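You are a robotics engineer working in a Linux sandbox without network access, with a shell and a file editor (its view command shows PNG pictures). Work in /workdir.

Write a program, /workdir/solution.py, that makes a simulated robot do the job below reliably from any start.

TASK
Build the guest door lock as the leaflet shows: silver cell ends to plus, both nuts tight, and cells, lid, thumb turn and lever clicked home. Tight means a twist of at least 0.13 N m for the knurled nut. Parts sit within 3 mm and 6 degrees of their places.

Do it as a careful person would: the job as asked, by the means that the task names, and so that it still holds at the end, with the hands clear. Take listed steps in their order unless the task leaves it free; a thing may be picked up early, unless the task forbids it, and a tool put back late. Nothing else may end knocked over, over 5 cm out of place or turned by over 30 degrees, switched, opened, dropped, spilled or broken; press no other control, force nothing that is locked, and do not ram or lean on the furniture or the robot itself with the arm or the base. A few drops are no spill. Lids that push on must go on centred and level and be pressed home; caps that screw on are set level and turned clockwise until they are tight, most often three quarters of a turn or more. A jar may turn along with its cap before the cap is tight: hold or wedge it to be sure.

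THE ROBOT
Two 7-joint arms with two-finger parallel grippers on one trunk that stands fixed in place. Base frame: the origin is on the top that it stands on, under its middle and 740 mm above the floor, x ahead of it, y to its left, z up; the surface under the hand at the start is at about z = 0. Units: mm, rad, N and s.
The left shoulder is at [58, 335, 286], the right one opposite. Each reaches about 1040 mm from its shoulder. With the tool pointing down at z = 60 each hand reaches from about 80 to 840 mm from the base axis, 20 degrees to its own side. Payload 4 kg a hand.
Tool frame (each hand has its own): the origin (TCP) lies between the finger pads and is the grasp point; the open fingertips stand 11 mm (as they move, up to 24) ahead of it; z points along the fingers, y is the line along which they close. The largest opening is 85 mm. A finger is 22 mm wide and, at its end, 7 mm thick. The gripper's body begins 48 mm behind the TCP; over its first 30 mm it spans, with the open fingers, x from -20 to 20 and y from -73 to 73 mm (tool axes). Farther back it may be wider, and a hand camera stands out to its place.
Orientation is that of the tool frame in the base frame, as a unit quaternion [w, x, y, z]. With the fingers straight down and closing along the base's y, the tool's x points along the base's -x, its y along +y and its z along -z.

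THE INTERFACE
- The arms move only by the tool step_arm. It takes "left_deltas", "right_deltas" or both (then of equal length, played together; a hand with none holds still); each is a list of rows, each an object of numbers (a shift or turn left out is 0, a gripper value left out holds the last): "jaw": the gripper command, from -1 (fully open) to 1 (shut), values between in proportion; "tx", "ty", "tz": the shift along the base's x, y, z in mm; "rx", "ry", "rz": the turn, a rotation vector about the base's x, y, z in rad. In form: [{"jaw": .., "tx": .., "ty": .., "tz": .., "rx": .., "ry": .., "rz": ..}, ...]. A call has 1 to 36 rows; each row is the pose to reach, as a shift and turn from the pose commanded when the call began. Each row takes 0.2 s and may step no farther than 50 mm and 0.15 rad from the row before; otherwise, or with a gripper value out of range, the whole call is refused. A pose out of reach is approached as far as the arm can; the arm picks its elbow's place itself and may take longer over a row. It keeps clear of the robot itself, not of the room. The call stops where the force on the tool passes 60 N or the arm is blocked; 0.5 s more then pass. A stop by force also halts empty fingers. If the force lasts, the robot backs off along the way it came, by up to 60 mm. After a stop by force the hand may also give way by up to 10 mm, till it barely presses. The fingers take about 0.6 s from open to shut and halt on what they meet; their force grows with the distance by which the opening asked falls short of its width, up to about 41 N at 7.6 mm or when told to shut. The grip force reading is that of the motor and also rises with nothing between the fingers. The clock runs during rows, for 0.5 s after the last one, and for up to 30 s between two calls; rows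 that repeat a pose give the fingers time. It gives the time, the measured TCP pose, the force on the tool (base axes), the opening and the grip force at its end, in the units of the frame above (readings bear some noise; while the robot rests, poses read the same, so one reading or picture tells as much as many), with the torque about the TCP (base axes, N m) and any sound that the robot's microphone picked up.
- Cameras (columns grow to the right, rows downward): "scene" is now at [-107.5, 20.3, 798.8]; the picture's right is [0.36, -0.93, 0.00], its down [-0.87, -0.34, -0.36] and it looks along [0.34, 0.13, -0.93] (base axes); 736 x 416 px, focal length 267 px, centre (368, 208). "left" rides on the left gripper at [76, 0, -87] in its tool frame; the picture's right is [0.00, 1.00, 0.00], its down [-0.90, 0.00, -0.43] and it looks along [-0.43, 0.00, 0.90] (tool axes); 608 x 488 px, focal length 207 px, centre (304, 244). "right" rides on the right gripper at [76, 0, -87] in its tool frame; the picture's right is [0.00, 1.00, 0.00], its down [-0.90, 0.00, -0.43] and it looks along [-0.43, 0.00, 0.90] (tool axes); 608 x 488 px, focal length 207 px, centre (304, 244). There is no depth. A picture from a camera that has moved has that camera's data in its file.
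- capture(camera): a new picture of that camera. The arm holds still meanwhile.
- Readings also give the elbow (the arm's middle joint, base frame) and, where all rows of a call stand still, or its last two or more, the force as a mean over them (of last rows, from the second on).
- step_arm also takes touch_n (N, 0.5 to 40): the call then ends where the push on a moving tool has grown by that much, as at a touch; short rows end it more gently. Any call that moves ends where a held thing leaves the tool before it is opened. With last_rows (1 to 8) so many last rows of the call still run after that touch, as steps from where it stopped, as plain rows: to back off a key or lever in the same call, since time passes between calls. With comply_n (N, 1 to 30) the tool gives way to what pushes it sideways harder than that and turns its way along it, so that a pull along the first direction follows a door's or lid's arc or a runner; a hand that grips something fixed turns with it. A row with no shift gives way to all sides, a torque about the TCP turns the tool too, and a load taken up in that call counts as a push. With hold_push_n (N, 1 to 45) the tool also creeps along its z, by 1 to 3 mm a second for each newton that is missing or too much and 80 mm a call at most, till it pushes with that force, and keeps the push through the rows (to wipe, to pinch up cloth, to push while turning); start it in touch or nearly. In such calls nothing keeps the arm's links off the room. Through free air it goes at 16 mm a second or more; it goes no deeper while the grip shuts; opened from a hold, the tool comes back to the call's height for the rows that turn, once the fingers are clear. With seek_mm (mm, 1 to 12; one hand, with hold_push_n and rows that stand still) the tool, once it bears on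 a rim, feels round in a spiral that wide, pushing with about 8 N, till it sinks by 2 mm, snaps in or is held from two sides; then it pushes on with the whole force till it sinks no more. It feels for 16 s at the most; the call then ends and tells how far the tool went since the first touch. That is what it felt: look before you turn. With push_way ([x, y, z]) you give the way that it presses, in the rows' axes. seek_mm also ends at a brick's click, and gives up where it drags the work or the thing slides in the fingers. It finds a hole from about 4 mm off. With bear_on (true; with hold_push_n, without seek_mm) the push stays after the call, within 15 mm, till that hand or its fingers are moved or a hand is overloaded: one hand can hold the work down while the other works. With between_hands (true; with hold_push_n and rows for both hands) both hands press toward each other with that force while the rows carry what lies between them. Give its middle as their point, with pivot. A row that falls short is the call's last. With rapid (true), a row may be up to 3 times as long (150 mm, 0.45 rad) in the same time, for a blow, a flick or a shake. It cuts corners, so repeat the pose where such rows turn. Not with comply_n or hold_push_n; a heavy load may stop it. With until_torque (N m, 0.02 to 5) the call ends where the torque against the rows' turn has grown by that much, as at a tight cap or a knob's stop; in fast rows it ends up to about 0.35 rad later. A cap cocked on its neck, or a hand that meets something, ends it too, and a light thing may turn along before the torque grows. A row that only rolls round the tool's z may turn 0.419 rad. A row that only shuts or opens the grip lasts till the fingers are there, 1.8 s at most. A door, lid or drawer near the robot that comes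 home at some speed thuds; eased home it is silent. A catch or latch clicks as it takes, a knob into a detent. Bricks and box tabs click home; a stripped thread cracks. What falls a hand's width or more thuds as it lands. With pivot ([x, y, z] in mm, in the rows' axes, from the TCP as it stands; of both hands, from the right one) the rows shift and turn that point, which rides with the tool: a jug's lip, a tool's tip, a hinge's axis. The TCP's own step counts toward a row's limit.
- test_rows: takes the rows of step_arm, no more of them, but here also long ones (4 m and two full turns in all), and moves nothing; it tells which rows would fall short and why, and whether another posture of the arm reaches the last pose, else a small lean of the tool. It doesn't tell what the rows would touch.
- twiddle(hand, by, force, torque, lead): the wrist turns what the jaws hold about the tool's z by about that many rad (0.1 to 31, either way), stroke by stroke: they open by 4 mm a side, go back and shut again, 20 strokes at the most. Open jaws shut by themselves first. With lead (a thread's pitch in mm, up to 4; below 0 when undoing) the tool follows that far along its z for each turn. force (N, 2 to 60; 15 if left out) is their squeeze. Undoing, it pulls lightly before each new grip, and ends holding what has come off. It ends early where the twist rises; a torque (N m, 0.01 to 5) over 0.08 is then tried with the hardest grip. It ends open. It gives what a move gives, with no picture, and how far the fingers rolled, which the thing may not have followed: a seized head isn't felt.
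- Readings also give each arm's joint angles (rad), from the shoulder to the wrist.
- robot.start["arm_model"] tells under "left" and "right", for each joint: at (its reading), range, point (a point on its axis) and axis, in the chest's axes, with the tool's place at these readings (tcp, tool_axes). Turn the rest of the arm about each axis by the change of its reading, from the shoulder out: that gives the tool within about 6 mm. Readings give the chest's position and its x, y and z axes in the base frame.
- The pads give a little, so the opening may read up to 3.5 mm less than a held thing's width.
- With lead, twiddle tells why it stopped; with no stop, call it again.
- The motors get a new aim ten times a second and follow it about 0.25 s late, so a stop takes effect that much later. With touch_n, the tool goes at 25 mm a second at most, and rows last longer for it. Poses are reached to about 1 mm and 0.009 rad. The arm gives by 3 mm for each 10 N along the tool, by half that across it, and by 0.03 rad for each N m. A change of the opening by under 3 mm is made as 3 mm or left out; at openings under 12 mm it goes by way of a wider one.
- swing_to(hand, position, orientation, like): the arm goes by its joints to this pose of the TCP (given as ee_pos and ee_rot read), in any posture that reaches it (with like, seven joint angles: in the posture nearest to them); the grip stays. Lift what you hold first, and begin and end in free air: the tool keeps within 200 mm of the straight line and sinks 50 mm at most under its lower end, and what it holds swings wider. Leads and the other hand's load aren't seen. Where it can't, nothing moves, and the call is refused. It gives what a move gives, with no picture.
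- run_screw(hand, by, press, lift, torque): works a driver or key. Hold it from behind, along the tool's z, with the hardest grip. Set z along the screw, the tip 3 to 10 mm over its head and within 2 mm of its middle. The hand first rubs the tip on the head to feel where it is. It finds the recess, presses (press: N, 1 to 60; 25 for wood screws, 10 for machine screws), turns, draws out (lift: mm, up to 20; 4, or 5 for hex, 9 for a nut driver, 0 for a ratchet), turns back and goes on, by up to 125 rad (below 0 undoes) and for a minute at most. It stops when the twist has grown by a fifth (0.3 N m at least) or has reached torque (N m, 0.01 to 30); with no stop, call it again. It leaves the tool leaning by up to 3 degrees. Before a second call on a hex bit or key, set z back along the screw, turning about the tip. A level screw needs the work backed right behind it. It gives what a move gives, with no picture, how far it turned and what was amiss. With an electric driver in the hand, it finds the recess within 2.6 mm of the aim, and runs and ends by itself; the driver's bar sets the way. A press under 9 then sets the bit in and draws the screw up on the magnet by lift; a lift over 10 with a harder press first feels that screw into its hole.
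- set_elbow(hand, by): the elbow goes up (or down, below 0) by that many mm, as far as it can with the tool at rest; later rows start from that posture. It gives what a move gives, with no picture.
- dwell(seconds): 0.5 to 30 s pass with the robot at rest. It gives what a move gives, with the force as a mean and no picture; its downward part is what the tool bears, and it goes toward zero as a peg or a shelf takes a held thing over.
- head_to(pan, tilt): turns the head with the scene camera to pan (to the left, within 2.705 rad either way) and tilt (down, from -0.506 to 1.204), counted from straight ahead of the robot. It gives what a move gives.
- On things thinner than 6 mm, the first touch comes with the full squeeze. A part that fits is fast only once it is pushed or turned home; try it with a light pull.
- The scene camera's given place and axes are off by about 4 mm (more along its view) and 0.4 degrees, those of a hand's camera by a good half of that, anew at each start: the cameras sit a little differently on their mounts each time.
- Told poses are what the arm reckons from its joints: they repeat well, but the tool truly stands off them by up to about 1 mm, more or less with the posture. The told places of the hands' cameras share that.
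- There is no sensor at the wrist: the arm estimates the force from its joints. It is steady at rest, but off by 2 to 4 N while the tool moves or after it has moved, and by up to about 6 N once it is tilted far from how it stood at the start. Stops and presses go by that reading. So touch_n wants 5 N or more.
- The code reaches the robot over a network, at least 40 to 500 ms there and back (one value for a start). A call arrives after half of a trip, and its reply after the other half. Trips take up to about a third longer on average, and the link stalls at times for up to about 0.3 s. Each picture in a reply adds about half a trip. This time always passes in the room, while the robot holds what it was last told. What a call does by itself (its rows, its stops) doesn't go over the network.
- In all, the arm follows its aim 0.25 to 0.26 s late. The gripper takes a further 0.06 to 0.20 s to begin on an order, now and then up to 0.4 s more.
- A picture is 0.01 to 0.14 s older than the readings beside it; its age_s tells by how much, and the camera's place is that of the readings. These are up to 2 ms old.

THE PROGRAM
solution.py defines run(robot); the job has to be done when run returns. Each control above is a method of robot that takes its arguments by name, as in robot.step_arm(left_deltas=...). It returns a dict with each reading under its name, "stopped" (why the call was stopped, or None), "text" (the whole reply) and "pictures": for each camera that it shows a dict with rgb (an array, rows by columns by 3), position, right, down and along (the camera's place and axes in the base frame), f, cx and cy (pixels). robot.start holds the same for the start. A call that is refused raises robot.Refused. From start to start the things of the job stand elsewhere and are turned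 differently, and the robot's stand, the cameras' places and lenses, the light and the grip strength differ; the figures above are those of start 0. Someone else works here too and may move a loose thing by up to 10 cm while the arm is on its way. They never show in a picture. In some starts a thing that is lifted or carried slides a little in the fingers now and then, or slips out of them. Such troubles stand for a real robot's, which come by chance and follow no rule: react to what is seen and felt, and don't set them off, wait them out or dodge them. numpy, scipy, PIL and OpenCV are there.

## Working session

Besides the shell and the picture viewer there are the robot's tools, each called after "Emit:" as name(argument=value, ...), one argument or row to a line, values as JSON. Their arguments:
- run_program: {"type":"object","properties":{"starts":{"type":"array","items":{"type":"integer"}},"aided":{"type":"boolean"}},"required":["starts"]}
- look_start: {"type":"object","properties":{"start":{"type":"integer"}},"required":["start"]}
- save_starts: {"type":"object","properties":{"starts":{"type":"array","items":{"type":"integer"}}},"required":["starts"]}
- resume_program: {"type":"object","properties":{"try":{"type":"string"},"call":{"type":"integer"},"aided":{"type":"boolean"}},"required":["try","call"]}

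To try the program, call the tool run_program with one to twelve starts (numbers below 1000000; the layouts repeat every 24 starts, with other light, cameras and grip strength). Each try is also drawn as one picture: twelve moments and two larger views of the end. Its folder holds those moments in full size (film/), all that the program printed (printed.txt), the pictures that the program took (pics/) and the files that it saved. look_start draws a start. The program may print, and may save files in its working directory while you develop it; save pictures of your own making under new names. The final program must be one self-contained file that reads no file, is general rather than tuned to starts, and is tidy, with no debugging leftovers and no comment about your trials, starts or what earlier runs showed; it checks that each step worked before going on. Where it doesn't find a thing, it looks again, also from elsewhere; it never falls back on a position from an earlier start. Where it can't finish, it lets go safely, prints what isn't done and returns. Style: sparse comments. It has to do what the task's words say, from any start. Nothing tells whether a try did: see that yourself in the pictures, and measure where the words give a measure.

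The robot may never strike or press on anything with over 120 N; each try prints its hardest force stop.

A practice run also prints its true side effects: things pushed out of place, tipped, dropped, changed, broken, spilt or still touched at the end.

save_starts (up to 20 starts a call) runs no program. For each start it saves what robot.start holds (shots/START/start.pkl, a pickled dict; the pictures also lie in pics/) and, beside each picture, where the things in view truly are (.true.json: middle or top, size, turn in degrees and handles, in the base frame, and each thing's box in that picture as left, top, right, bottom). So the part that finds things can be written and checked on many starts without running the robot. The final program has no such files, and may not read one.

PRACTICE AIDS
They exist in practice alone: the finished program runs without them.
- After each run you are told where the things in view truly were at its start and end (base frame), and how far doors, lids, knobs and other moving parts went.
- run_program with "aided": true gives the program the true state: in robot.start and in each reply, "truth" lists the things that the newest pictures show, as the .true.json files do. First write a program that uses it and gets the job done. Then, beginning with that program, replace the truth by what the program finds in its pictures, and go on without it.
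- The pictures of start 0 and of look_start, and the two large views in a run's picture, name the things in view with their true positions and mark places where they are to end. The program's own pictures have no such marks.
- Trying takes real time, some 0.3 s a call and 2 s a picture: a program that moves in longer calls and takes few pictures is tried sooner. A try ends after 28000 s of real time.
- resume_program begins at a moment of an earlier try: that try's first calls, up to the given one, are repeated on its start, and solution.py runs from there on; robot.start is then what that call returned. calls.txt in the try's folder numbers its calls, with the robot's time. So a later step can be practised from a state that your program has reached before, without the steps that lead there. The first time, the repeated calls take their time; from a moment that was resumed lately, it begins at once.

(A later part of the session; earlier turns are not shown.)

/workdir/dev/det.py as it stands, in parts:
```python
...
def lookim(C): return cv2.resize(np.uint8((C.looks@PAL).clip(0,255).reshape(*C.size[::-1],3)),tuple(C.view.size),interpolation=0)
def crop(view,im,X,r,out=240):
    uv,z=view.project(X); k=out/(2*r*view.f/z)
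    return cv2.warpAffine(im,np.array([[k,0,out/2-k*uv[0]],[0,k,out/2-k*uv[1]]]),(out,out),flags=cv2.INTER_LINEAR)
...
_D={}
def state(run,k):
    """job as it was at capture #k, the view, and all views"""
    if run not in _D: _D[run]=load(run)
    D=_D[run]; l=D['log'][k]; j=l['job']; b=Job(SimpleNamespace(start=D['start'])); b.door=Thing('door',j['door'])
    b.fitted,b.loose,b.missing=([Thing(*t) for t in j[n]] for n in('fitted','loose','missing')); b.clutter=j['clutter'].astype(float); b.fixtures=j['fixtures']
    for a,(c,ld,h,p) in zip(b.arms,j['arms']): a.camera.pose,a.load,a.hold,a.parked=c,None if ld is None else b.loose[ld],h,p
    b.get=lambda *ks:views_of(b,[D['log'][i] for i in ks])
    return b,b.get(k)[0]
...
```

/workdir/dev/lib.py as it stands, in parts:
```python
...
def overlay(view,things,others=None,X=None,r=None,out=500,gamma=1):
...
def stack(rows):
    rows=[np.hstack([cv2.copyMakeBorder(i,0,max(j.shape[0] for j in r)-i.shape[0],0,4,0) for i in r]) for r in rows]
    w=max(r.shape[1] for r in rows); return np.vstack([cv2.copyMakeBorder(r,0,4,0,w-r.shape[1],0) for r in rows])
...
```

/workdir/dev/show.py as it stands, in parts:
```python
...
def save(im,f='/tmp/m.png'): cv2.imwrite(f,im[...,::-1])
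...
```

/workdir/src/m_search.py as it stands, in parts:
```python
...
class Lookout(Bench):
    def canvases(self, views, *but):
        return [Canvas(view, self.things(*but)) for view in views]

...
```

Emit:
run_program(
  starts=[288,289,290,291,292,293,294,295,296,297,298,299],
  aided=true,
)

```text
start 288: the program ran to its end; ended at 2615 s after 878 calls; force stops 0; side effects: none; picture: runs/035_start288/film.png
truly, at the start (base frame, mm): spring cassette middle [413.0, 304.0, 7.0], turned 92.0 degrees; lock circuit board middle [112.0, 153.0, 7.0], turned 43.0 degrees; square spindle middle [477.0, 405.0, 41.0], turned -93.0 degrees; brass tailpiece middle [474.0, 355.0, 34.0], turned -93.0 degrees; cell holder middle [216.0, 415.0, 7.0], turned 88.0 degrees; lock cover middle [484.0, 9.0, 13.0], turned 59.0 degrees; lock cell middle [279.0, 596.0, 7.0], turned 92.0 degrees; lock cell middle [381.0, 404.0, 7.0], turned -149.0 degrees; lock cell middle [147.0, 290.0, 7.0], turned 30.0 degrees; lock cell middle [231.0, 278.0, 7.0], turned -139.0 degrees; knurled nut middle [274.0, -149.0, 7.0], turned 15.0 degrees; knurled nut middle [596.0, -234.0, 7.0], turned 86.0 degrees; battery lid middle [308.0, -367.0, 13.0], turned -104.0 degrees; thumb turn middle [370.0, -205.0, 11.0], turned 7.0 degrees; door lever middle [115.0, -152.0, 11.0], turned -108.0 degrees; leaflet middle [673.0, 87.0, 133.0], turned -90.0 degrees
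truly, at the end (base frame, mm): lock cover middle [295.0, 113.0, 74.0], turned -90.0 degrees; lock cell middle [147.0, 290.0, 7.0], turned 30.0 degrees; lock cell middle [231.0, 278.0, 7.0], turned -139.0 degrees; knurled nut middle [295.0, 190.0, 94.0], turned -60.0 degrees; battery lid middle [295.0, -42.0, 74.0], turned -90.0 degrees; thumb turn middle [295.0, 108.0, 98.0], turned 90.0 degrees; door lever middle [346.0, 152.0, 110.0], turned -90.0 degrees
cas* boa* spi tai* hol cel* cel* cov* nut* lid* thu* lev*
real 3332 s, cpu 398 s, 322 MB

start 289: the program ran to its end; ended at 2966 s after 894 calls; force stops 0; side effects: none; picture: runs/035_start289/film.png
truly, at the start (base frame, mm): spring cassette middle [523.0, 439.0, 7.0], turned 115.0 degrees; lock circuit board middle [365.0, 254.0, 7.0], turned -96.0 degrees; square spindle middle [499.0, 260.0, 41.0], turned -70.0 degrees; brass tailpiece middle [516.0, 213.0, 34.0], turned -70.0 degrees; cell holder middle [244.0, 294.0, 7.0], turned 29.0 degrees; lock cover middle [385.0, -369.0, 13.0], turned 69.0 degrees; lock cell middle [148.0, 446.0, 7.0], turned 13.0 degrees; lock cell middle [335.0, 475.0, 7.0], turned -3.0 degrees; lock cell middle [322.0, 152.0, 7.0], turned 18.0 degrees; lock cell middle [366.0, 331.0, 7.0], turned 101.0 degrees; knurled nut middle [133.0, -299.0, 7.0], turned 158.0 degrees; knurled nut middle [358.0, -540.0, 7.0], turned 118.0 degrees; battery lid middle [258.0, -543.0, 13.0], turned 111.0 degrees; thumb turn middle [421.0, -187.0, 11.0], turned 164.0 degrees; door lever middle [497.0, 37.0, 11.0], turned 71.0 degrees; cell rest middle [333.0, 433.0, 5.0], turned -109.0 degrees
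truly, at the end (base frame, mm): square spindle middle [359.0, 6.0, 65.0], turned 123.0 degrees; lock cover middle [295.0, 13.0, 74.0], turned -90.0 degrees; lock cell middle [335.0, 475.0, 7.0], turned -3.0 degrees; lock cell middle [322.0, 152.0, 7.0], turned 18.0 degrees; knurled nut middle [133.0, -299.0, 7.0], turned 158.0 degrees; knurled nut middle [295.0, 90.0, 94.0], turned -145.0 degrees; battery lid middle [295.0, -142.0, 74.0], turned -90.0 degrees; thumb turn middle [295.0, 8.0, 98.0], turned 90.0 degrees; door lever middle [333.0, 57.0, 77.0], turned -86.0 degrees
cas* boa spi* tai hol cel* cel cov* nut lid* thu* levFAIL
real 4040 s, cpu 761 s, 329 MB

start 290: the program ran to its end; ended at 3249 s after 1152 calls; force stops 0; side effects: none; picture: runs/035_start290/film.png
truly, at the start (base frame, mm): spring cassette middle [101.0, 26.0, 7.0], turned 34.0 degrees; lock circuit board middle [422.0, -364.0, 7.0], turned 130.0 degrees; square spindle middle [475.0, -25.0, 41.0], turned -73.0 degrees; brass tailpiece middle [490.0, -72.0, 34.0], turned -73.0 degrees; cell holder middle [250.0, -129.0, 7.0], turned 4.0 degrees; lock cover middle [359.0, -614.0, 13.0], turned -10.0 degrees; lock cell middle [518.0, 77.0, 7.0], turned -29.0 degrees; lock cell middle [479.0, -271.0, 7.0], turned 60.0 degrees; lock cell middle [387.0, -45.0, 7.0], turned -69.0 degrees; lock cell middle [466.0, 142.0, 7.0], turned -60.0 degrees; knurled nut middle [578.0, -660.0, 7.0], turned 123.0 degrees; knurled nut middle [263.0, -702.0, 7.0], turned 75.0 degrees; battery lid middle [221.0, -834.0, 13.0], turned 142.0 degrees; thumb turn middle [434.0, -719.0, 11.0], turned 86.0 degrees; door lever middle [121.0, -537.0, 11.0], turned -73.0 degrees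; spindle block middle [490.0, -72.0, 13.0], turned -73.0 degrees
truly, at the end (base frame, mm): lock cover middle [295.0, -286.0, 74.0], turned -90.0 degrees; lock cell middle [479.0, -271.0, 7.0], turned 60.0 degrees; lock cell middle [466.0, 142.0, 7.0], turned -60.0 degrees; knurled nut middle [295.0, -210.0, 94.0], turned 160.0 degrees; knurled nut middle [263.0, -702.0, 7.0], turned 75.0 degrees; battery lid middle [295.0, -442.0, 74.0], turned -90.0 degrees; thumb turn middle [295.0, -292.0, 98.0], turned 90.0 degrees; door lever middle [346.0, -248.0, 110.0], turned -90.0 degrees
cas* boa* spi tai* hol cel cel cov* nut lid* thu* lev*
real 3921 s, cpu 476 s, 362 MB

start 291: the program ran to its end; ended at 3301 s after 1155 calls; force stops 0; side effects: annex ring binder was pushed out of place; picture: runs/035_start291/film.png
truly, at the start (base frame, mm): spring cassette middle [240.0, 318.0, 7.0], turned -74.0 degrees; lock circuit board middle [483.0, 406.0, 7.0], turned 127.0 degrees; square spindle middle [492.0, 289.0, 41.0], turned -83.0 degrees; brass tailpiece middle [499.0, 239.0, 34.0], turned -83.0 degrees; cell holder middle [180.0, 50.0, 7.0], turned -55.0 degrees; lock cover middle [492.0, -5.0, 13.0], turned 85.0 degrees; lock cell middle [359.0, 177.0, 7.0], turned 162.0 degrees; lock cell middle [227.0, 448.0, 7.0], turned -34.0 degrees; lock cell middle [293.0, 210.0, 7.0], turned -121.0 degrees; lock cell middle [423.0, 204.0, 7.0], turned -79.0 degrees; knurled nut middle [430.0, -553.0, 7.0], turned 45.0 degrees; knurled nut middle [168.0, -491.0, 7.0], turned 66.0 degrees; battery lid middle [118.0, -173.0, 13.0], turned 116.0 degrees; thumb turn middle [384.0, -497.0, 11.0], turned -145.0 degrees; door lever middle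 [412.0, -292.0, 18.0], turned 107.0 degrees; cell rest middle [340.0, 385.0, 5.0], turned -90.0 degrees
truly, at the end (base frame, mm): spring cassette middle [295.0, 52.0, 72.0], turned -89.0 degrees; lock circuit board middle [295.0, -30.0, 76.0], turned -90.0 degrees; square spindle middle [308.0, 83.0, 69.0], turned 149.0 degrees; brass tailpiece middle [295.0, 8.0, 73.0], turned 0.0 degrees; cell holder middle [295.0, -140.0, 72.0], turned -90.0 degrees; lock cover middle [465.0, -109.0, 13.0], turned -135.0 degrees; lock cell middle [284.0, -116.0, 76.0], turned -89.0 degrees; lock cell middle [227.0, 448.0, 7.0], turned -34.0 degrees; lock cell middle [293.0, 210.0, 7.0], turned -121.0 degrees; lock cell middle [307.0, -116.0, 76.0], turned -90.0 degrees; knurled nut middle [430.0, -553.0, 7.0], turned 45.0 degrees; battery lid middle [118.0, -173.0, 13.0], turned 116.0 degrees; thumb turn middle [384.0, -497.0, 11.0], turned -145.0 degrees; door lever middle [412.0, -292.0, 18.0], turned 107.0 degrees
CAP reached
cas boa spiFAIL tai* hol* cel* cel
real 4439 s, cpu 455 s, 294 MB

start 292: the program ran to its end; ended at 697 s after 270 calls; force stops 0; side effects: none; picture: runs/035_start292/film.png
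truly, at the start (base frame, mm): spring cassette middle [366.0, 36.0, 7.0], turned 160.0 degrees; lock circuit board middle [234.0, 216.0, 7.0], turned -11.0 degrees; square spindle middle [416.0, 288.0, 41.0], turned -88.0 degrees; brass tailpiece middle [418.0, 238.0, 34.0], turned -88.0 degrees; cell holder middle [251.0, 308.0, 7.0], turned 178.0 degrees; lock cover middle [310.0, -232.0, 13.0], turned 0.0 degrees; lock cell middle [505.0, 471.0, 7.0], turned 67.0 degrees; lock cell middle [340.0, 250.0, 7.0], turned 87.0 degrees; lock cell middle [233.0, 482.0, 16.0], turned 52.0 degrees; knurled nut middle [359.0, -287.0, 7.0], turned -101.0 degrees; knurled nut middle [184.0, -408.0, 7.0], turned 83.0 degrees; battery lid middle [264.0, -369.0, 13.0], turned -114.0 degrees; thumb turn middle [320.0, -484.0, 11.0], turned -37.0 degrees; door lever middle [457.0, -298.0, 18.0], turned -170.0 degrees; leaflet middle [615.0, 72.0, 133.0], turned -103.0 degrees; oil can middle [660.0, 500.0, 93.0], turned -70.0 degrees
truly, at the end (base frame, mm): spring cassette middle [398.0, -57.0, 7.0], turned 5.0 degrees; lock circuit board middle [234.0, 216.0, 7.0], turned -11.0 degrees; square spindle middle [416.0, 288.0, 41.0], turned -88.0 degrees; brass tailpiece middle [418.0, 238.0, 34.0], turned -88.0 degrees; cell holder middle [251.0, 308.0, 7.0], turned 178.0 degrees; lock cover middle [310.0, -232.0, 13.0], turned 0.0 degrees; lock cell middle [505.0, 471.0, 7.0], turned 67.0 degrees; lock cell middle [340.0, 250.0, 7.0], turned 87.0 degrees; lock cell middle [155.0, 392.0, 7.0], turned -142.0 degrees; lock cell middle [233.0, 482.0, 16.0], turned 52.0 degrees; knurled nut middle [359.0, -287.0, 7.0], turned -101.0 degrees; knurled nut middle [184.0, -408.0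, 7.0], turned 83.0 degrees; battery lid middle [264.0, -369.0, 13.0], turned -114.0 degrees; thumb turn middle [320.0, -484.0, 11.0], turned -37.0 degrees; door lever middle [457.0, -298.0, 18.0], turned -170.0 degrees
casFAIL
real 1113 s, cpu 159 s, 289 MB

start 293: the program ran to its end; ended at 2280 s after 680 calls; force stops 0; side effects: none; picture: runs/035_start293/film.png
truly, at the start (base frame, mm): spring cassette middle [312.0, 87.0, 7.0], turned -97.0 degrees; lock circuit board middle [399.0, -124.0, 7.0], turned 106.0 degrees; square spindle middle [401.0, 188.0, 41.0], turned -84.0 degrees; brass tailpiece middle [407.0, 139.0, 34.0], turned -84.0 degrees; cell holder middle [53.0, 176.0, 7.0], turned -85.0 degrees; lock cover middle [299.0, -471.0, 13.0], turned 0.0 degrees; lock cell middle [303.0, 221.0, 16.0], turned 132.0 degrees; lock cell middle [473.0, 295.0, 7.0], turned 165.0 degrees; lock cell middle [166.0, 222.0, 7.0], turned 9.0 degrees; lock cell middle [381.0, 321.0, 7.0], turned -70.0 degrees; knurled nut middle [552.0, -526.0, 7.0], turned 116.0 degrees; knurled nut middle [357.0, -339.0, 7.0], turned 47.0 degrees; battery lid middle [227.0, -598.0, 13.0], turned -5.0 degrees; thumb turn middle [415.0, -602.0, 11.0], turned 111.0 degrees; door lever middle [470.0, -237.0, 11.0], turned -58.0 degrees; leaflet middle [641.0, -166.0, 133.0], turned -89.0 degrees
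truly, at the end (base frame, mm): square spindle middle [245.0, -98.0, 80.0], turned 0.0 degrees; lock cover middle [245.0, -136.0, 74.0], turned -90.0 degrees; lock cell middle [303.0, 221.0, 16.0], turned 132.0 degrees; lock cell middle [473.0, 295.0, 7.0], turned 165.0 degrees; knurled nut middle [552.0, -526.0, 7.0], turned 116.0 degrees; knurled nut middle [245.0, -60.0, 94.0], turned 150.0 degrees; battery lid middle [245.0, -292.0, 74.0], turned -90.0 degrees; thumb turn middle [245.0, -142.0, 98.0], turned -91.0 degrees; door lever middle [296.0, -98.0, 110.0], turned -90.0 degrees
cas boa* spi* tai hol cel cel cov nut* lid* thu* lev*
real 3300 s, cpu 474 s, 348 MB

start 294: the program ran to its end; ended at 2019 s after 759 calls; force stops 0; side effects: none; picture: runs/035_start294/film.png
truly, at the start (base frame, mm): spring cassette middle [483.0, 170.0, 7.0], turned 175.0 degrees; lock circuit board middle [206.0, 188.0, 7.0], turned -110.0 degrees; square spindle middle [529.0, 101.0, 41.0], turned -86.0 degrees; brass tailpiece middle [533.0, 51.0, 34.0], turned -86.0 degrees; cell holder middle [421.0, -187.0, 7.0], turned -14.0 degrees; lock cover middle [292.0, -473.0, 13.0], turned 5.0 degrees; lock cell middle [323.0, -42.0, 7.0], turned -21.0 degrees; lock cell middle [345.0, 195.0, 7.0], turned -11.0 degrees; lock cell middle [333.0, 59.0, 7.0], turned 48.0 degrees; lock cell middle [119.0, 103.0, 7.0], turned -121.0 degrees; knurled nut middle [552.0, -570.0, 7.0], turned 179.0 degrees; knurled nut middle [392.0, -730.0, 7.0], turned 86.0 degrees; battery lid middle [192.0, -704.0, 13.0], turned 29.0 degrees; thumb turn middle [103.0, -463.0, 11.0], turned 6.0 degrees; door lever middle [519.0, -426.0, 16.0], turned -54.0 degrees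; spindle block middle [533.0, 51.0, 13.0], turned -86.0 degrees
truly, at the end (base frame, mm): lock cover middle [295.0, -187.0, 74.0], turned -90.0 degrees; lock cell middle [345.0, 195.0, 7.0], turned -11.0 degrees; lock cell middle [333.0, 59.0, 7.0], turned 48.0 degrees; knurled nut middle [526.0, -403.0, 8.0], turned 118.0 degrees; battery lid middle [295.0, -342.0, 74.0], turned -90.0 degrees; thumb turn middle [295.0, -192.0, 98.0], turned 89.0 degrees; door lever middle [346.0, -149.0, 110.0], turned -91.0 degrees
cas* boa* spi* tai* hol cel cel cov* nutFAIL lid* thu* lev*
real 2714 s, cpu 383 s, 343 MB

start 295: the program ran to its end; ended at 1730 s after 561 calls; force stops 0; side effects: none; picture: runs/035_start295/film.png
truly, at the start (base frame, mm): spring cassette middle [238.0, 256.0, 7.0], turned -148.0 degrees; lock circuit board middle [437.0, 79.0, 7.0], turned 108.0 degrees; square spindle middle [408.0, 252.0, 41.0], turned -76.0 degrees; brass tailpiece middle [420.0, 203.0, 34.0], turned -76.0 degrees; cell holder middle [272.0, 152.0, 7.0], turned 52.0 degrees; lock cover middle [297.0, -342.0, 13.0], turned -6.0 degrees; lock cell middle [307.0, 269.0, 7.0], turned -83.0 degrees; lock cell middle [112.0, 121.0, 7.0], turned 169.0 degrees; lock cell middle [311.0, 420.0, 7.0], turned -117.0 degrees; lock cell middle [238.0, 425.0, 7.0], turned 135.0 degrees; knurled nut middle [559.0, -538.0, 7.0], turned 38.0 degrees; knurled nut middle [23.0, -141.0, 7.0], turned -174.0 degrees; battery lid middle [287.0, -471.0, 13.0], turned 16.0 degrees; door lever middle [352.0, -86.0, 11.0], turned -118.0 degrees; oil can middle [660.0, 400.0, 93.0], turned -70.0 degrees; cell rest middle [290.0, 335.0, 5.0], turned -90.0 degrees
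truly, at the end (base frame, mm): lock cover middle [245.0, -36.0, 74.0], turned -90.0 degrees; lock cell middle [307.0, 269.0, 7.0], turned -83.0 degrees; lock cell middle [112.0, 121.0, 7.0], turned 169.0 degrees; knurled nut middle [559.0, -538.0, 7.0], turned 38.0 degrees; knurled nut middle [245.0, 40.0, 94.0], turned -11.0 degrees; battery lid middle [245.0, -192.0, 74.0], turned -90.0 degrees; thumb turn middle [245.0, -42.0, 98.0], turned -90.0 degrees; door lever middle [296.0, 2.0, 110.0], turned -90.0 degrees
cas* boa* spi* tai* hol* cel cel cov* nut* lid* thu lev*
real 2645 s, cpu 419 s, 340 MB

start 296: the program ran to its end; ended at 1825 s after 581 calls; force stops 0; side effects: none; picture: runs/035_start296/film.png
truly, at the start (base frame, mm): spring cassette middle [407.0, -234.0, 7.0], turned 34.0 degrees; lock circuit board middle [443.0, -96.0, 7.0], turned 102.0 degrees; square spindle middle [318.0, 65.0, 41.0], turned -96.0 degrees; brass tailpiece middle [313.0, 15.0, 34.0], turned -96.0 degrees; cell holder middle [199.0, 60.0, 7.0], turned 11.0 degrees; lock cover middle [268.0, -524.0, 13.0], turned -3.0 degrees; lock cell middle [70.0, -160.0, 7.0], turned 101.0 degrees; lock cell middle [337.0, 241.0, 7.0], turned 154.0 degrees; lock cell middle [445.0, 128.0, 7.0], turned 47.0 degrees; lock cell middle [170.0, 230.0, 7.0], turned -84.0 degrees; knurled nut middle [37.0, -425.0, 7.0], turned 174.0 degrees; knurled nut middle [402.0, -451.0, 7.0], turned 85.0 degrees; battery lid middle [62.0, -659.0, 13.0], turned -117.0 degrees; thumb turn middle [161.0, -763.0, 11.0], turned 127.0 degrees; door lever middle [389.0, -733.0, 11.0], turned 146.0 degrees; lever rest middle [445.0, -550.0, 20.0], turned -180.0 degrees
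truly, at the end (base frame, mm): lock cover middle [245.0, -235.0, 74.0], turned -90.0 degrees; lock cell middle [70.0, -160.0, 7.0], turned 101.0 degrees; lock cell middle [170.0, 230.0, 7.0], turned -84.0 degrees; knurled nut middle [37.0, -425.0, 7.0], turned 174.0 degrees; knurled nut middle [245.0, -160.0, 94.0], turned -92.0 degrees; battery lid middle [245.0, -392.0, 74.0], turned -90.0 degrees; thumb turn middle [245.0, -242.0, 98.0], turned 90.0 degrees; door lever middle [296.0, -198.0, 110.0], turned -90.0 degrees
cas* boa* spi* tai hol cel cel cov nut* lid* thu* lev*
real 2668 s, cpu 331 s, 349 MB

start 297: the program ran to its end; ended at 1724 s after 596 calls; force stops 0; side effects: none; picture: runs/035_start297/film.png
truly, at the start (base frame, mm): spring cassette middle [291.0, 102.0, 7.0], turned -91.0 degrees; lock circuit board middle [363.0, 106.0, 7.0], turned -89.0 degrees; square spindle middle [445.0, 203.0, 41.0], turned -92.0 degrees; brass tailpiece middle [443.0, 153.0, 34.0], turned -92.0 degrees; cell holder middle [163.0, 208.0, 7.0], turned -131.0 degrees; lock cover middle [299.0, -450.0, 13.0], turned 8.0 degrees; lock cell middle [355.0, 174.0, 7.0], turned -64.0 degrees; lock cell middle [513.0, 364.0, 7.0], turned 111.0 degrees; lock cell middle [461.0, 309.0, 7.0], turned 72.0 degrees; lock cell middle [552.0, 317.0, 7.0], turned 86.0 degrees; knurled nut middle [250.0, -534.0, 7.0], turned 75.0 degrees; battery lid middle [111.0, -173.0, 13.0], turned -89.0 degrees; thumb turn middle [479.0, -654.0, 11.0], turned 41.0 degrees; door lever middle [424.0, -103.0, 11.0], turned -115.0 degrees; leaflet middle [669.0, -24.0, 133.0], turned -98.0 degrees; cell rest middle [340.0, 285.0, 5.0], turned -90.0 degrees
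truly, at the end (base frame, mm): lock cover middle [295.0, -86.0, 74.0], turned -90.0 degrees; lock cell middle [513.0, 364.0, 7.0], turned 111.0 degrees; lock cell middle [552.0, 317.0, 7.0], turned 86.0 degrees; knurled nut middle [295.0, -10.0, 94.0], turned 97.0 degrees; battery lid middle [295.0, -242.0, 74.0], turned -90.0 degrees; thumb turn middle [295.0, -92.0, 98.0], turned 90.0 degrees; door lever middle [346.0, -48.0, 110.0], turned -90.0 degrees
cas boa spi* tai* hol* cel* cel* cov nut* lid* thu lev*
real 2458 s, cpu 226 s, 354 MB

start 298: the program ran to its end; ended at 2258 s after 734 calls; force stops 0; side effects: none; picture: runs/035_start298/film.png
truly, at the start (base frame, mm): spring cassette middle [541.0, -222.0, 7.0], turned -151.0 degrees; lock circuit board middle [488.0, -329.0, 7.0], turned 44.0 degrees; square spindle middle [454.0, 4.0, 41.0], turned -80.0 degrees; brass tailpiece middle [463.0, -45.0, 34.0], turned -80.0 degrees; cell holder middle [347.0, -31.0, 7.0], turned 24.0 degrees; lock cover middle [401.0, -649.0, 13.0], turned -119.0 degrees; lock cell middle [170.0, -103.0, 7.0], turned -2.0 degrees; lock cell middle [394.0, -132.0, 7.0], turned -62.0 degrees; lock cell middle [510.0, 90.0, 7.0], turned 1.0 degrees; lock cell middle [95.0, 88.0, 7.0], turned 20.0 degrees; knurled nut middle [283.0, -650.0, 7.0], turned -109.0 degrees; knurled nut middle [422.0, -498.0, 7.0], turned -44.0 degrees; battery lid middle [144.0, -584.0, 13.0], turned -50.0 degrees; thumb turn middle [280.0, -837.0, 11.0], turned 9.0 degrees; door lever middle [588.0, -609.0, 17.0], turned -43.0 degrees; spindle block middle [463.0, -45.0, 13.0], turned -80.0 degrees
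truly, at the end (base frame, mm): brass tailpiece middle [294.0, -292.0, 73.0], turned -180.0 degrees; lock cover middle [295.0, -286.0, 74.0], turned -90.0 degrees; lock cell middle [390.0, -133.0, 7.0], turned -62.0 degrees; lock cell middle [510.0, 90.0, 7.0], turned 1.0 degrees; knurled nut middle [295.0, -210.0, 94.0], turned 137.0 degrees; knurled nut middle [422.0, -498.0, 7.0], turned -44.0 degrees; battery lid middle [295.0, -442.0, 74.0], turned -90.0 degrees; thumb turn middle [311.0, -291.0, 95.0], turned 89.0 degrees; door lever middle [346.0, -248.0, 110.0], turned -90.0 degrees
cas boa* spi* tai* hol cel cel cov nut lid* thuFAIL lev
real 3347 s, cpu 587 s, 293 MB

start 299: the program ran to its end; ended at 2185 s after 725 calls; force stops 0; side effects: none; picture: runs/035_start299/film.png
truly, at the start (base frame, mm): spring cassette middle [296.0, 24.0, 7.0], turned 135.0 degrees; lock circuit board middle [499.0, -158.0, 7.0], turned -52.0 degrees; square spindle middle [485.0, 93.0, 41.0], turned -95.0 degrees; brass tailpiece middle [481.0, 43.0, 34.0], turned -95.0 degrees; cell holder middle [520.0, 266.0, 7.0], turned -72.0 degrees; lock cover middle [288.0, -499.0, 13.0], turned -22.0 degrees; lock cell middle [278.0, 141.0, 16.0], turned -164.0 degrees; lock cell middle [398.0, 71.0, 7.0], turned -38.0 degrees; lock cell middle [154.0, -63.0, 7.0], turned -86.0 degrees; lock cell middle [408.0, -178.0, 7.0], turned -18.0 degrees; knurled nut middle [260.0, -753.0, 7.0], turned 128.0 degrees; knurled nut middle [428.0, -722.0, 7.0], turned 0.0 degrees; battery lid middle [101.0, -620.0, 13.0], turned -162.0 degrees; thumb turn middle [461.0, -652.0, 11.0], turned 45.0 degrees; door lever middle [316.0, -646.0, 11.0], turned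 -91.0 degrees; spindle block middle [481.0, 43.0, 13.0], turned -95.0 degrees
truly, at the end (base frame, mm): square spindle middle [295.0, -148.0, 80.0], turned 180.0 degrees; lock cover middle [295.0, -187.0, 74.0], turned -90.0 degrees; lock cell middle [278.0, 141.0, 16.0], turned -164.0 degrees; lock cell middle [351.0, -264.0, 68.0], turned -89.0 degrees; knurled nut middle [260.0, -753.0, 7.0], turned 128.0 degrees; knurled nut middle [295.0, -110.0, 94.0], turned -108.0 degrees; battery lid middle [295.0, -342.0, 74.0], turned -90.0 degrees; thumb turn middle [295.0, -192.0, 98.0], turned 90.0 degrees; door lever middle [346.0, -148.0, 110.0], turned -90.0 degrees
cas* boa* spi* tai* hol* cel* cel* cov nut lid* thu* lev*
real 2867 s, cpu 300 s, 347 MB
```

```bash
cd /workdir; g(){ grep '^##' runs/035_start$1/trace.txt | grep -v joints | sed -E 's/ +/ /g; s/^## //' ; }; echo == 292; g 292 | cut -c1-170 | head -40; echo == 291; g 291 | awk '/plan spindle/{f=1} f' | cut -c1-170 | head -50
```

```text
== 292
door [244.74 -0.25 0.13] -90.01065123246764 0.7422241378673275 [ 1.4 -1.78 -1.03 2.86 -1.15 3.32] [-2.04 1.66 0.34 -0.55 -0.18 -1.51]
missing [] weak []
plan cassette direct left 2.0 lean 0.00 0.00 54 [365.71 35.47 27.48] [244.76 101.15 92.11] TRUE[0.3 0.5 0.5] yaw160.0 tilt0 z[0.0, 14.0]
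confirm cassette 1.36 [0.8 0.6 0.04] [-0.68 0.55 -0. -0.01] [1.36] TRUE[-0.2 1.3 0.5] yaw160.0 tilt0 z[0.0, 14.0]
at [ 0.36 0.32 -0.42 0. -0. 0.01]
width 0.0 40
cassette: the fingers missed it
look near [366.17 34.73 6.53]
found cassette [351.9 -21.7 7.15] up [ 0. -0. 1.] [0.72 0.71 0.03] TRUE[ 0.1 0.7 -0.1] yaw153.0 tilt0 z[0.0, 14.0]
closer cassette [351.8 -21.9 6.54] up [ 0. -0. 1.] [0.78 0.67 0.03] TRUE[0.2 0.9 0.5] yaw153.0 tilt0 z[0.0, 14.0]
plan cassette direct left 4.3 lean 0.26 0.26 54 [356.69 -24.43 29.07] [244.76 95.64 93.69] TRUE[0.2 0.9 0.5] yaw153.0 tilt0 z[0.0, 14.0]
confirm cassette 1.34 [0.83 0.56 0.04] [-0.25 0.03 -0.02 -0. ] [1.35] TRUE[-0. 1. 0.5] yaw153.0 tilt0 z[0.0, 14.0]
at [-0.37 0.34 0.98 -0. -0.01 0. ]
DROP cassette [305.7 20.85 95.93]
cassette: it slipped out
look near [305.7 20.85 95.93]
found cassette [397.54 -60.93 6.93] up [-0. -0. -1.] [0.25 0.71 0.01] TRUE[ 0.5 -0.1 0.1] yaw0.0 tilt180 z[0.0, 14.0]
closer cassette [397.77 -60.99 6.73] up [-0. -0. -1.] [0.21 0.62 0.01] TRUE[ 0.2 -0. 0.3] yaw0.0 tilt180 z[0.0, 14.0]
plan cassette detour left 44.4 lean 0.52 1.05 54 [397.78 -65.57 26.68] [402.5 55.5 25.08] TRUE[ 0.2 -0. 0.3] yaw0.0 tilt180 z[0.0, 14.0]
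confirm cassette 1.19 [0.6 0.59 0. ] [ 0.55 -0.14 0.22 -0. ] [1.1] TRUE[ 0.4 -0.6 0.5] yaw0.0 tilt180 z[0.0, 14.0]
at [ 0.03 0.14 0.29 0. -0. 0. ]
cassette: it slipped out
look near [397.7 -57.37 189.44]
look all over cassette
look near [ 278.28 -326.25 7.01]
look all over cassette
look near [397.92 -57.59 6.98]
look near [ 283.46 -309.44 19.95]
look near [ 278.28 -326.25 7.01]
look all over cassette
look near [397.35 -57.69 7.11]
FAIL cassette the cassette is not to be found
== 291
plan spindle direct left 0.2 lean 0.00 0.00 22 [492.14 288.54 80.2 ] [294.78 51.15 118.93] TRUE[-0.1 0.5 0.5] yaw-83.0 tilt0 z[6.0, 76.0]
confirm block 1.63 [0.9 0.74 0.01] [ 0.05 -0.36 0.09 0. ] [1.63] TRUE[ 0.2 -0. 0.4] yaw-83.0 tilt0 z[0.0, 26.0]
at [-0.01 -0.45 0.39 -0. -0. -0. ]
DROP spindle [309.66 58.47 127.29]
seated [ 1.75 -2.36 4.06 1.75 0.41 0.11] support 0.43 TRUE[10.2 29.8 -8.2] yaw93.0 tilt90 z[65.0, 76.0]
spindle: it does not sit right
look near [297.14 52.9 83.3 ]
look all over spindle
look near [-55.35 559.74 35. ]
look all over spindle
look near [ 504.08 -748.9 35. ]
look all over spindle
look near [ 237.67 -736.04 35. ]
found spindle [ 161.94 -812.21 35. ] up [-0. -0. 1.] [0.77 0.46 0.41] TRUE[143.1 893.2 36. ] yaw93.0 tilt90 z[65.0, 76.0]
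closer spindle [ 106.83 -862.23 35.01] up [-0. -0. 1.] [0.63 0.47 0.43] TRUE[198.2 943.2 36. ] yaw93.0 tilt90 z[65.0, 76.0]
plan spindle direct right 0.3 lean 0.00 0.00 22 [ 106.83 -862.23 74.71] [294.78 51.15 118.93] TRUE[198.2 943.2 36. ] yaw93.0 tilt90 z[65.0, 76.0]
confirm spindle 0.08 [0.12 0.03 0.87] [ 6.05 -5.68 -0. -0.09] [1.26, 0.92] TRUE[192. 948.8 36. ] yaw93.0 tilt90 z[65.0, 76.0]
spindle: it is not where it was
look near [ 112.96 -867.82 35.01]
look all over spindle
look near [-54.52 559.09 35. ]
look all over spindle
look near [ 458.7 -747.16 35. ]
look near [578.38 -14.95 35.01]
look near [-54.52 559.09 35. ]
look all over spindle
look near [582.15 9.91 3.99]
found spindle [ 589.04 -129.87 35. ] up [-0. -0. 1.] [0.33 0.24 0.57] TRUE[-284. 210.9 36. ] yaw93.0 tilt90 z[65.0, 76.0]
closer tailpiece [498.85 239.04 33.59] up [-0. -0. 1.] [0.7 0.71 0.02] TRUE[ 0.2 -0. 0.4] yaw-83.0 tilt0 z[6.0, 62.0]
FAIL spindle the spindle is not to be found
plan tailpiece direct left 0.8 lean 0.00 0.00 20 [498.85 239.04 68.21] [294.78 7.15 106.86] TRUE[ 0.2 -0. 0.4] yaw-83.0 tilt0 z[6.0, 62.0]
confirm block 1.65 [0.92 0.74 0. ] [ 0.08 0.34 -0.09 0. ] [1.37] TRUE[ 0.5 -0.1 0.5] yaw-83.0 tilt0 z[0.0, 26.0]
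at [-0.33 0.05 0.63 0. -0. 0. ]
DROP tailpiece [485.54 206.78 68.5 ]
tailpiece: it slipped out
look near [485.54 206.78 68.5 ]
found tailpiece [432.19 159.64 3.01] up [1. 0. 0.] [0.85 0.83 0. ] TRUE[-0.2 0.4 -0. ] yaw114.0 tilt90 z[0.0, 6.0]
closer tailpiece [432.13 159.8 3.01] up [1. 0. 0.] [0.88 0.78 0.01] TRUE[-0.1 0.2 -0. ] yaw114.0 tilt90 z[0.0, 6.0]
plan tailpiece direct left 12.2 lean 0.79 0.79 20 [457.3 171.21 26.5 ] [318.27 7.15 99.87] TRUE[-0.1 0.2 -0. ] yaw114.0 tilt90 z[0.0, 6.0]
confirm tailpiece 1.66 [0.85 0.82 0.01] [ 0.01 0.46 0.03 -0. ] [1.56, 0.45] TRUE[-0.4 0.7 -0. ] yaw114.0 tilt90 z[0.0, 6.0]
at [-0. 0.04 0.72 0. 0. -0. ]
in hand [-0.32 0. 0.06 -0.19 -0.02 0. ] [0.72, 0.72] TRUE[ 0.9 -0.1 0.8] yaw0.0 tilt0 z[79.0, 135.0]
heights [0.34 0.24] [0.41 0.04] [-0.6 1.1 1. ]
seated [-0.69 0.83 -0.41 0.32 -0.52 0.36] support 0.74 TRUE[0.2 0.8 0.8] yaw0.0 tilt0 z[45.0, 101.0]
plan holder direct left 3.5 lean 0.00 0.00 58 [171.26 62.64 26.95] [ 294.78 -124.85 91.44] TRUE[-0.1 0.1 0.5] yaw-55.0 tilt0 z[0.0, 14.0]
confirm holder 1.68 [0.98 0.72 0.02] [-0.03 -0.2 -0.14 0. ] [1.67] TRUE[0.1 0.2 0.6] yaw-55.0 tilt0 z[0.0, 14.0]
at [-0.08 0.52 0.3 -0. -0. 0.01]
DROP holder [179.95 49.03 68.73]
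holder: it slipped out
look near [179.95 49.03 68.73]
```

```bash
cd /workdir; g(){ grep '^##' runs/035_start$1/trace.txt | grep -v joints | sed -E 's/ +/ /g; s/^## //' ; }; echo == 289; g 289 | awk '/plan lever/{f=1} f' | cut -c1-160 | head -40; echo == 294; g 294 | awk '/plan nut/{f=1} f' | cut -c1-160 | head -16;  echo == 298; g 298 | awk '/plan thumb/{f=1} f' | cut -c1-160 | head -36; echo == 299;  g 299 | awk '/plan cell/{f=1} f' | cut -c1-160 | head -36
```

```text
== 289
plan lever handover right 6.4 lean 0.03 0.26 26.5 [495.92 79.98 27.32] [318.57 51.21 142.35] TRUE[-1. -0.4 0. ] yaw71.0 tilt90 z[-4.0, 26.0]
confirm lever 1.63 [0.94 0.73 0.03] [ 0.06 -1.05 0.54 0. ] [1.56] TRUE[-0.3 0.4 -0. ] yaw71.0 tilt90 z[-4.0, 26.0]
at [-0.51 -0.34 0.33 -0. -0. -0. ]
DROP lever [481.81 15.62 61.18]
lever: it slipped out
look near [481.81 15.62 61.18]
found lever [505.35 45.45 11.49] up [ 1. -0.03 0. ] [0.94 0.67 0.01] TRUE[-0.4 -0.4 -0.5] yaw75.0 tilt90 z[-4.0, 27.0]
closer lever [505.04 45.4 11.04] up [ 1. -0.03 -0. ] [0.94 0.6 0.01] TRUE[-0. -0.4 -0. ] yaw75.0 tilt90 z[-4.0, 27.0]
plan lever handover left 6.6 lean 0.03 0.26 26.5 [499.77 87.74 27.4 ] [318.57 51.21 142.35] TRUE[-0. -0.4 -0. ] yaw75.0 tilt90 z[-4.0, 27.0]
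confirm lever 1.65 [0.97 0.7 0.01] [-0.04 -0.21 -0.46 -0. ] [1.38] TRUE[-0.6 -0.1 -0. ] yaw75.0 tilt90 z[-4.0, 27.0]
at [ 0.93 0.49 0. 0. -0. -0. ]
in hand [ 0.19 -0.11 0.14 -0.11 -0.15 0.02] [0.62, 0.62] TRUE[-0.4 -0.1 0.6] yaw97.0 tilt47 z[192.0, 267.0]
seen by taker 0.8277721599002494 [ 1.1 0.69 -1.27 0. -0. 0. ] TRUE[ 0.5 -2.2 1.4] yaw97.0 tilt47 z[192.0, 266.0]
in hand [ 0.06 -0.01 -0.26 0.01 0.06 -0.08] [0.76, 0.76] TRUE[-0.9 -0. 2.8] yaw-90.0 tilt0 z[131.0, 177.0]
heights [-0.13 -0.53] [1.03 0.47] [ 2. 0.5 -2.7]
seated [-0.22 1.15 -2.83 -4.95 -0.17 0.38] support 0.11 TRUE[-13.2 5.8 -32.1] yaw-86.0 tilt42 z[17.0, 138.0]
lever: it is not at its seat
look near [347.32 51.42 106.23]
found lever [330.67 55.64 22.35] up [ 0. -0. -1.] [0.92 0.51 0.32] TRUE[ 2.3 1.4 54.6] yaw-86.0 tilt42 z[17.0, 138.0]
closer prop [324.49 434.8 23.91] up [ 0. -0. 1.] [-0.35 0.3 0.07] 
look all over lever
look near [302.3 3.35 98.23]
look near [298.84 30.21 96.78]
found lever [341.88 62.53 22.35] up [ 0. -0. -1.] [0.94 0.38 0.18] TRUE[-8.9 -5.5 54.6] yaw-86.0 tilt42 z[17.0, 138.0]
closer prop [324.49 434.8 23.91] up [ 0. -0. 1.] [-0.35 0.3 0.07] 
look near [341.88 62.53 22.35]
found lever [331.1 47.25 9.82] up [-0. -0.3 0.95] [0.92 0.4 0.3 ] TRUE[ 1.9 9.8 67.2] yaw-86.0 tilt42 z[17.0, 138.0]
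closer prop [324.49 434.8 23.91] up [ 0. -0. 1.] [-0.35 0.3 0.07] 
look all over lever
look near [296.9 -4.84 96.79]
look near [331.1 47.25 9.82]
found lever [330.08 56.44 9.83] up [-0. -0.3 0.95] [0.93 0.5 0.31] TRUE[ 2.9 0.6 67.2] yaw-86.0 tilt42 z[17.0, 138.0]
closer prop [324.49 434.8 23.91] up [ 0. -0. 1.] [-0.35 0.3 0.07] 
look all over lever
look near [326.41 38.15 105.88]
found lever [332.5 60.78 9.82] up [ 0. -0.3 0.95] [0.88 0.36 0.28] TRUE[ 0.5 -3.8 67.2] yaw-86.0 tilt42 z[17.0, 138.0]
closer prop [324.49 434.8 23.91] up [ 0. -0. 1.] [-0.35 0.3 0.07] 
FAIL lever the lever is not to be found
== 294
plan nut direct right 1.6 lean 0.00 0.00 31.6 [ 392.15 -729.14 26.91] [ 294.75 -109.65 113.02] TRUE[159.9 159.1 0.5] yaw179.0 tilt0 z[0.0, 14.0]
confirm nut 1.16 [0.74 0.44 0.01] [-0.27 -0.41 -0.02 -0. ] [1.17] TRUE[-0.1 -0.4 0.5] yaw86.0 tilt0 z[0.0, 14.0]
at [ 0.67 0.08 0.6 0. -0. -0.01]
DROP nut [ 491.65 -375.39 47.39]
nut: it slipped out
look near [ 491.65 -375.39 47.39]
look all over nut
look near [ 491.65 -375.39 47.39]
look all over nut
look near [ 491.65 -375.39 47.39]
look all over nut
look near [ 491.65 -375.39 47.39]
FAIL nut the nut is not to be found
plan lid direct right 2.8 lean 0.00 0.00 70 [ 191.71 -702.66 25.36] [ 294.91 -342.15 85.83] TRUE[ 0.3 -1.3 0.5] yaw29.0 tilt0 z[0.0, 26.0]
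confirm lid 1.74 [0.96 0.79 0. ] [-0.22 -0.33 -0. 0. ] [1.74] TRUE[ 0.3 -0.9 0.5] yaw29.0 tilt0 z[0.0, 26.0]
at [-0.4 0.06 -0.34 0. -0. 0. ]
== 298
plan thumb turn direct right 2.1 lean 0.26 0.26 26.2 [ 284.42 -836.15 31.7 ] [ 295.14 -288.06 118.9 ] 
confirm thumb turn 1.56 [0.84 0.72 0. ] [-0.26 -0.12 -0.05 0.01] [1.56] TRUE[0.6 0. 0.3] yaw9.0 tilt0 z[0.0, 22.0]
at [ 0.3 0.35 0.55 0. -0. -0. ]
DROP thumb turn [ 294.83 -293.3 125.96]
seated [-0.51 -0.72 -0.34 0.58 0.03 -0.23] support 0.22 TRUE[15.9 1.9 -2.9] yaw89.0 tilt107 z[81.0, 110.0]
thumb turn: it is not at its seat
look near [ 295.86 -293.4 97.56]
look all over thumb turn
look near [ 289.85 -243.2 96.25]
look near [ 295.86 -293.4 97.56]
look all over thumb turn
look near [ 314.03 -291.12 98.28]
look near [ 293.95 -245.4 104.19]
look near [ 295.86 -293.4 97.56]
look all over thumb turn
look near [ 307.69 -301.65 98.02]
look near [ 241.52 -197.88 34. ]
look near [ 295.86 -293.4 97.56]
FAIL thumb turn the thumb turn is not to be found
plan lever handover right 8.3 lean 0.10 0.26 26.5 [ 625.27 -630.41 29.42] [ 318.61 -248.89 142.55] TRUE[1.1 0.6 1.2] yaw-43.0 tilt91 z[-1.0, 35.0]
confirm lever 1.52 [0.92 0.65 0.05] [-0.04 -0.31 0.21 0. ] [1.6] TRUE[1.2 0.5 1.2] yaw-43.0 tilt91 z[-1.0, 35.0]
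at [ 0.11 -0.02 -0.3 0. -0. 0. ]
in hand [-0.2 0.12 -0.06 0.09 0.16 -0.07] [0.62, 0.62] TRUE[ 0.1 -0.4 1. ] yaw-85.0 tilt47 z[194.0, 265.0]
seen by taker 0.7834085626766861 [ 0.56 -0.9 -0.41 -0.01 -0. -0.02] TRUE[0.3 1.6 0.8] yaw-85.0 tilt47 z[194.0, 265.0]
in hand [0.32 0.09 0.54 0.02 0.03 0.27] [0.7, 0.7] TRUE[-0.2 -0.1 3.2] yaw-91.0 tilt1 z[130.0, 178.0]
heights [-2.38 -2.58] [1.78 0.04] [ 0.8 -0.2 -1.5]
seated [-0.41 1.13 -3.87 -3.63 0.15 -0.28] support 0.75 TRUE[ 0.8 0.9 -0.3] yaw-90.0 tilt3 z[82.0, 136.0]
click 30 1.8 ['heard: snap']
== 299
plan cell direct right 1.6 lean 0.00 0.00 28 [396.89 70.85 28.45] [ 305.24 -316.08 106.15] TRUE[1.1 0.2 0.2] yaw-38.0 tilt0 z[0.0, 14.0]
confirm cell 1.43 [0.93 0.59 0.08] [-0.6 -0.13 0.01 0.01] [1.43] TRUE[ 1.7 -0.1 0.2] yaw-38.0 tilt0 z[0.0, 14.0]
at [-0.18 0.37 -0.25 0. 0. 0. ]
DROP cell [ 421.15 -117.81 46.65]
cell: it slipped out
look near [ 421.15 -117.81 46.65]
found cell [ 412.74 -103.4 6.95] up [ 0. -0. 1.] [0.94 0.72 0.06] TRUE[2.3 0.4 0. ] yaw-38.0 tilt113 z[-2.0, 16.0]
closer cell [ 412.94 -103.15 6.93] up [ 0. -0. 1.] [0.95 0.68 0.06] TRUE[2.1 0.2 0.1] yaw-38.0 tilt113 z[-2.0, 16.0]
plan cell direct right 1.2 lean 0.00 0.00 28 [154.27 -61.93 28.4 ] [ 305.24 -316.08 106.15] TRUE[-0.3 -1.1 0.2] yaw-86.0 tilt0 z[0.0, 14.0]
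confirm cell 1.57 [0.92 0.69 0.04] [ 1.48 -0.2 -0.04 -0.01] [1.57] TRUE[-0.2 0.4 0.3] yaw-86.0 tilt0 z[0.0, 14.0]
at [ 0.82 0.06 -0.25 0. 0. 0. ]
in hand [-0.18 0.12 0.8 -0.01 0.27 0.21] [0.7, 0.7] TRUE[ 0.1 -0.3 0.2] yaw-90.0 tilt0 z[95.0, 109.0]
cell [0.1 0.16 5.97]
seated [-1.18 0.12 7.63 0. 2.7 0.38] support 0.81 TRUE[0.8 0.1 5.5] yaw-90.0 tilt1 z[75.0, 90.0]
click 30 -1.7 ['heard: snap']
plan cell direct right 3.8 lean 0.00 0.00 28 [ 420.81 -109.33 28.54] [ 283.22 -326.04 106.15] TRUE[2.1 0.2 0.1] yaw-38.0 tilt113 z[-2.0, 16.0]
confirm cell 1.5 [0.92 0.68 0.1 ] [-0.07 0.17 0.01 -0. ] [1.51, 1.35] TRUE[ 2. -0. 0.1] yaw-38.0 tilt113 z[-2.0, 16.0]
at [ 0.24 0.53 0.25 0. 0. -0. ]
DROP cell [ 333.88 -278.61 114.87]
cell: it slipped out
look near [ 333.88 -278.61 114.87]
found cell [ 410.05 -164.46 6.86] up [-0. -0. 1.] [0.93 0.76 0.12] TRUE[3. 0.5 0.1] yaw-18.0 tilt120 z[-2.0, 17.0]
closer cell [ 410.75 -164.69 6.69] up [-0. -0. 1.] [0.93 0.67 0.13] TRUE[2.3 0.7 0.3] yaw-18.0 tilt120 z[-2.0, 17.0]
plan cell drag left 20.5 lean 0.00 0.00 0 [ 413.76 -160.45 37.95] [ 456.65 -174.07 37.95] TRUE[2.3 0.7 0.3] yaw-18.0 tilt120 z[-2.0, 17.0]
confirm cell 1.33 [0.93 0.55 0.16] [ 1.95 1.85 -0.03 0.01] [1.32, 1.14] TRUE[-0.2 -0.5 0.3] yaw-18.0 tilt120 z[-2.0, 17.0]
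at [ 0.17 -0.03 -0.37 -0. -0. 0. ]
look near [ 456.06 -177.13 6.67]
found cell [ 454.2 -178.73 6.71] up [-0. -0. 1.] [0.93 0.53 0.04] TRUE[-0.2 0.7 0.3] yaw-17.0 tilt120 z[-2.0, 16.0]
closer cell [ 454.52 -178.43 6.54] up [-0. -0. 1.] [0.95 0.55 0.04] TRUE[-0.5 0.4 0.5] yaw-17.0 tilt120 z[-2.0, 16.0]
plan cell direct left 3.2 lean 0.00 0.00 28 [ 454.52 -178.43 28.15] [ 283.24 -316.04 106.15] TRUE[-0.5 0.4 0.5] yaw-17.0 tilt120 z[-2.0, 16.0]
confirm cell 1.44 [0.92 0.6 0.08] [ 0.09 0.79 -0.04 -0. ] [1.42] TRUE[-0.8 -0.3 0.5] yaw-17.0 tilt120 z[-2.0, 16.0]
at [-0.23 0.07 0.21 -0. 0. -0. ]
in hand [-0.34 -0.43 -0.55 0.03 0.16 -0.35] [0.53, 0.6] TRUE[ 0.9 -0.9 1.3] yaw-90.0 tilt117 z[92.0, 111.0]
cell [ 0.53 -0.46 8.82]
seated [-0.64 -0.34 5.72 0. -5.33 -0.68] support 0.67 TRUE[0.8 0. 5.5] yaw-91.0 tilt113 z[72.0, 92.0]
click 30 -0.9 ['heard: snap']
```

```bash
cd /workdir; g(){ grep '^##' runs/035_start$1/trace.txt | grep -v joints | sed -E 's/ +/ /g; s/^## //' ; }; g 289 | awk '/plan spindle/{f=1} f' | cut -c1-160 | head -7; for p in "289 DROP spindle" "291 DROP spindle" "292 cassette: it slipped out" "294 DROP nut" "298 DROP thumb"; do s=${p%% *}; echo $p $(grep -n -A400 -F "${p#* }" runs/035_start$s/trace.txt | grep -o 'capture [a-z]* #[0-9]*' | head -8 | sed 's/capture //'); done; grep -n 'def overlay' -A14 dev/lib.py; grep -n 'def stack' -A6 dev/lib.py;  grep -n 'def save' -A4 dev/lib.py
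```

```text
plan spindle direct left 0.1 lean 0.00 0.00 22 [498.92 259.94 80.78] [295.11 51.22 119.41] TRUE[ 0.1 0.1 -0.1] yaw-70.0 tilt0 z[6.0, 76.0]
confirm block 1.58 [0.86 0.75 0.03] [-0.45 -0.61 -0.02 0. ] [1.58] TRUE[-1. 0.2 -0.1] yaw-70.0 tilt0 z[0.0, 26.0]
at [-0.05 -0.09 -0.54 0. 0. -0. ]
DROP spindle [294.4 51.64 128.26]
seated [ 0.52 0.05 -0.1 0.55 0.55 0.1 ] support 0.37 TRUE[ 54.9 -26.2 -14.7] yaw-42.0 tilt90 z[61.0, 69.0]
plan tailpiece direct left 0.1 lean 0.00 0.00 20 [516.99 212.83 68.68] [295.11 7.22 107.33] TRUE[-1. 0.2 -0.1] yaw-70.0 tilt0 z[6.0, 62.0]
confirm block 1.58 [0.86 0.74 0.02] [ 1.09 0.01 -0.19 -0. ] [1.41] TRUE[-0.6 -0.8 0.1] yaw-70.0 tilt0 z[0.0, 26.0]
289 DROP spindle left #37 left #38 left #39 left #40 left #41 left #42 right #43 right #44
291 DROP spindle left #26 left #27 left #28 left #29 left #30 left #31 left #32 right #33
292 cassette: it slipped out left #23 left #24 left #25 left #26 left #27 left #28 left #29 left #30
294 DROP nut right #92 right #93 right #94 right #95 right #96 right #97 right #98 right #99
298 DROP thumb right #93 right #94 right #95 right #96 right #97 right #98 right #99 right #100
15:def overlay(view,things,others=None,X=None,r=None,out=500,gamma=1):
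16-    if X is None: X=things[0].middle; r=r or things[0].shape.radius*1.15
17-    uv,z=view.project(X); k=out/(2*r*view.f/z)
18-    M=np.array([[k,0,out/2-k*uv[0]],[0,k,out/2-k*uv[1]]])
19-    im=cv2.warpAffine((255*(view.rgb/255)**gamma).astype('u1'),M,(out,out),flags=cv2.INTER_CUBIC)
20-    for t in things:
21-        o=Outline(t,view,others if others is not None else things)
22-        if not len(o.points): continue
23-        p=view.project(apply(t.pose,o.points))[0]@M[:,:2].T+M[:,2]
24-        for q,w in zip(p,o.weight): cv2.circle(im,(int(q[0]*8),int(q[1]*8)),7,(255,0,255) if w>.3 else (0,255,255),-1,cv2.LINE_AA,3)
25-    return im
26-def metrology(thing,views,others=[],free=True,cam=False,fingers=0,sig=1.0,lock=(),reaches=(5,4,3,2,2,1.5,1.5,1.5,1.5),vs=(.3,.001),pose_sig=(50,50,1e-3,1e-5,1e-5,1)):
27-    """fit pose, solids' spans, camera mount and small per-view offsets"""
28-    sh=thing.shape; n=len(sh.solids); lo0,hi0=sh.lo.copy(),sh.hi.copy(); arm=views[0].arm
29-    base=[v.hand.pose.copy() for v in views]; pose0=thing.pose.copy()
86:def stack(rows):
87-    rows=[np.hstack([cv2.copyMakeBorder(i,0,max(j.shape[0] for j in r)-i.shape[0],0,4,0) for i in r]) for r in rows]
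88-    w=max(r.shape[1] for r in rows); return np.vstack([cv2.copyMakeBorder(r,0,4,0,w-r.shape[1],0) for r in rows])
89-def load(run):
90-    D=pickle.load(open(f'/workdir/runs/{run}/log.pkl','rb')); arms={'left':FakeArm(),'right':FakeArm()}; V=[]
91-    for l in D['log']:
92-        h=l['h']; a=arms.get(h)
```

```bash
cd /workdir/dev; export OMP_NUM_THREADS=1; ./p <<'EOF'
from det import *
import det
R=[]
for run,ks,P,r in (('035_start289',(37,38),(310,45,75),80),('035_start291',(28,29),(305,75,70),70),('035_start292',(25,26),(398,-57,7),50),('035_start294',(92,93),(526,-403,8),60),('035_start298',(95,96),(311,-291,95),60)):
    row=[]
    for k in ks:
        b,v=state(run,k); row+=[overlay(v,[],[],np.array(P,float),r,300),cv2.resize(crop(v,lookim(b.canvases([v])[0]),np.array(P,float),r),(300,300))]
    R.append(row); det._D.clear()
save(stack(R))
EOF
```

```text
(no output)
```

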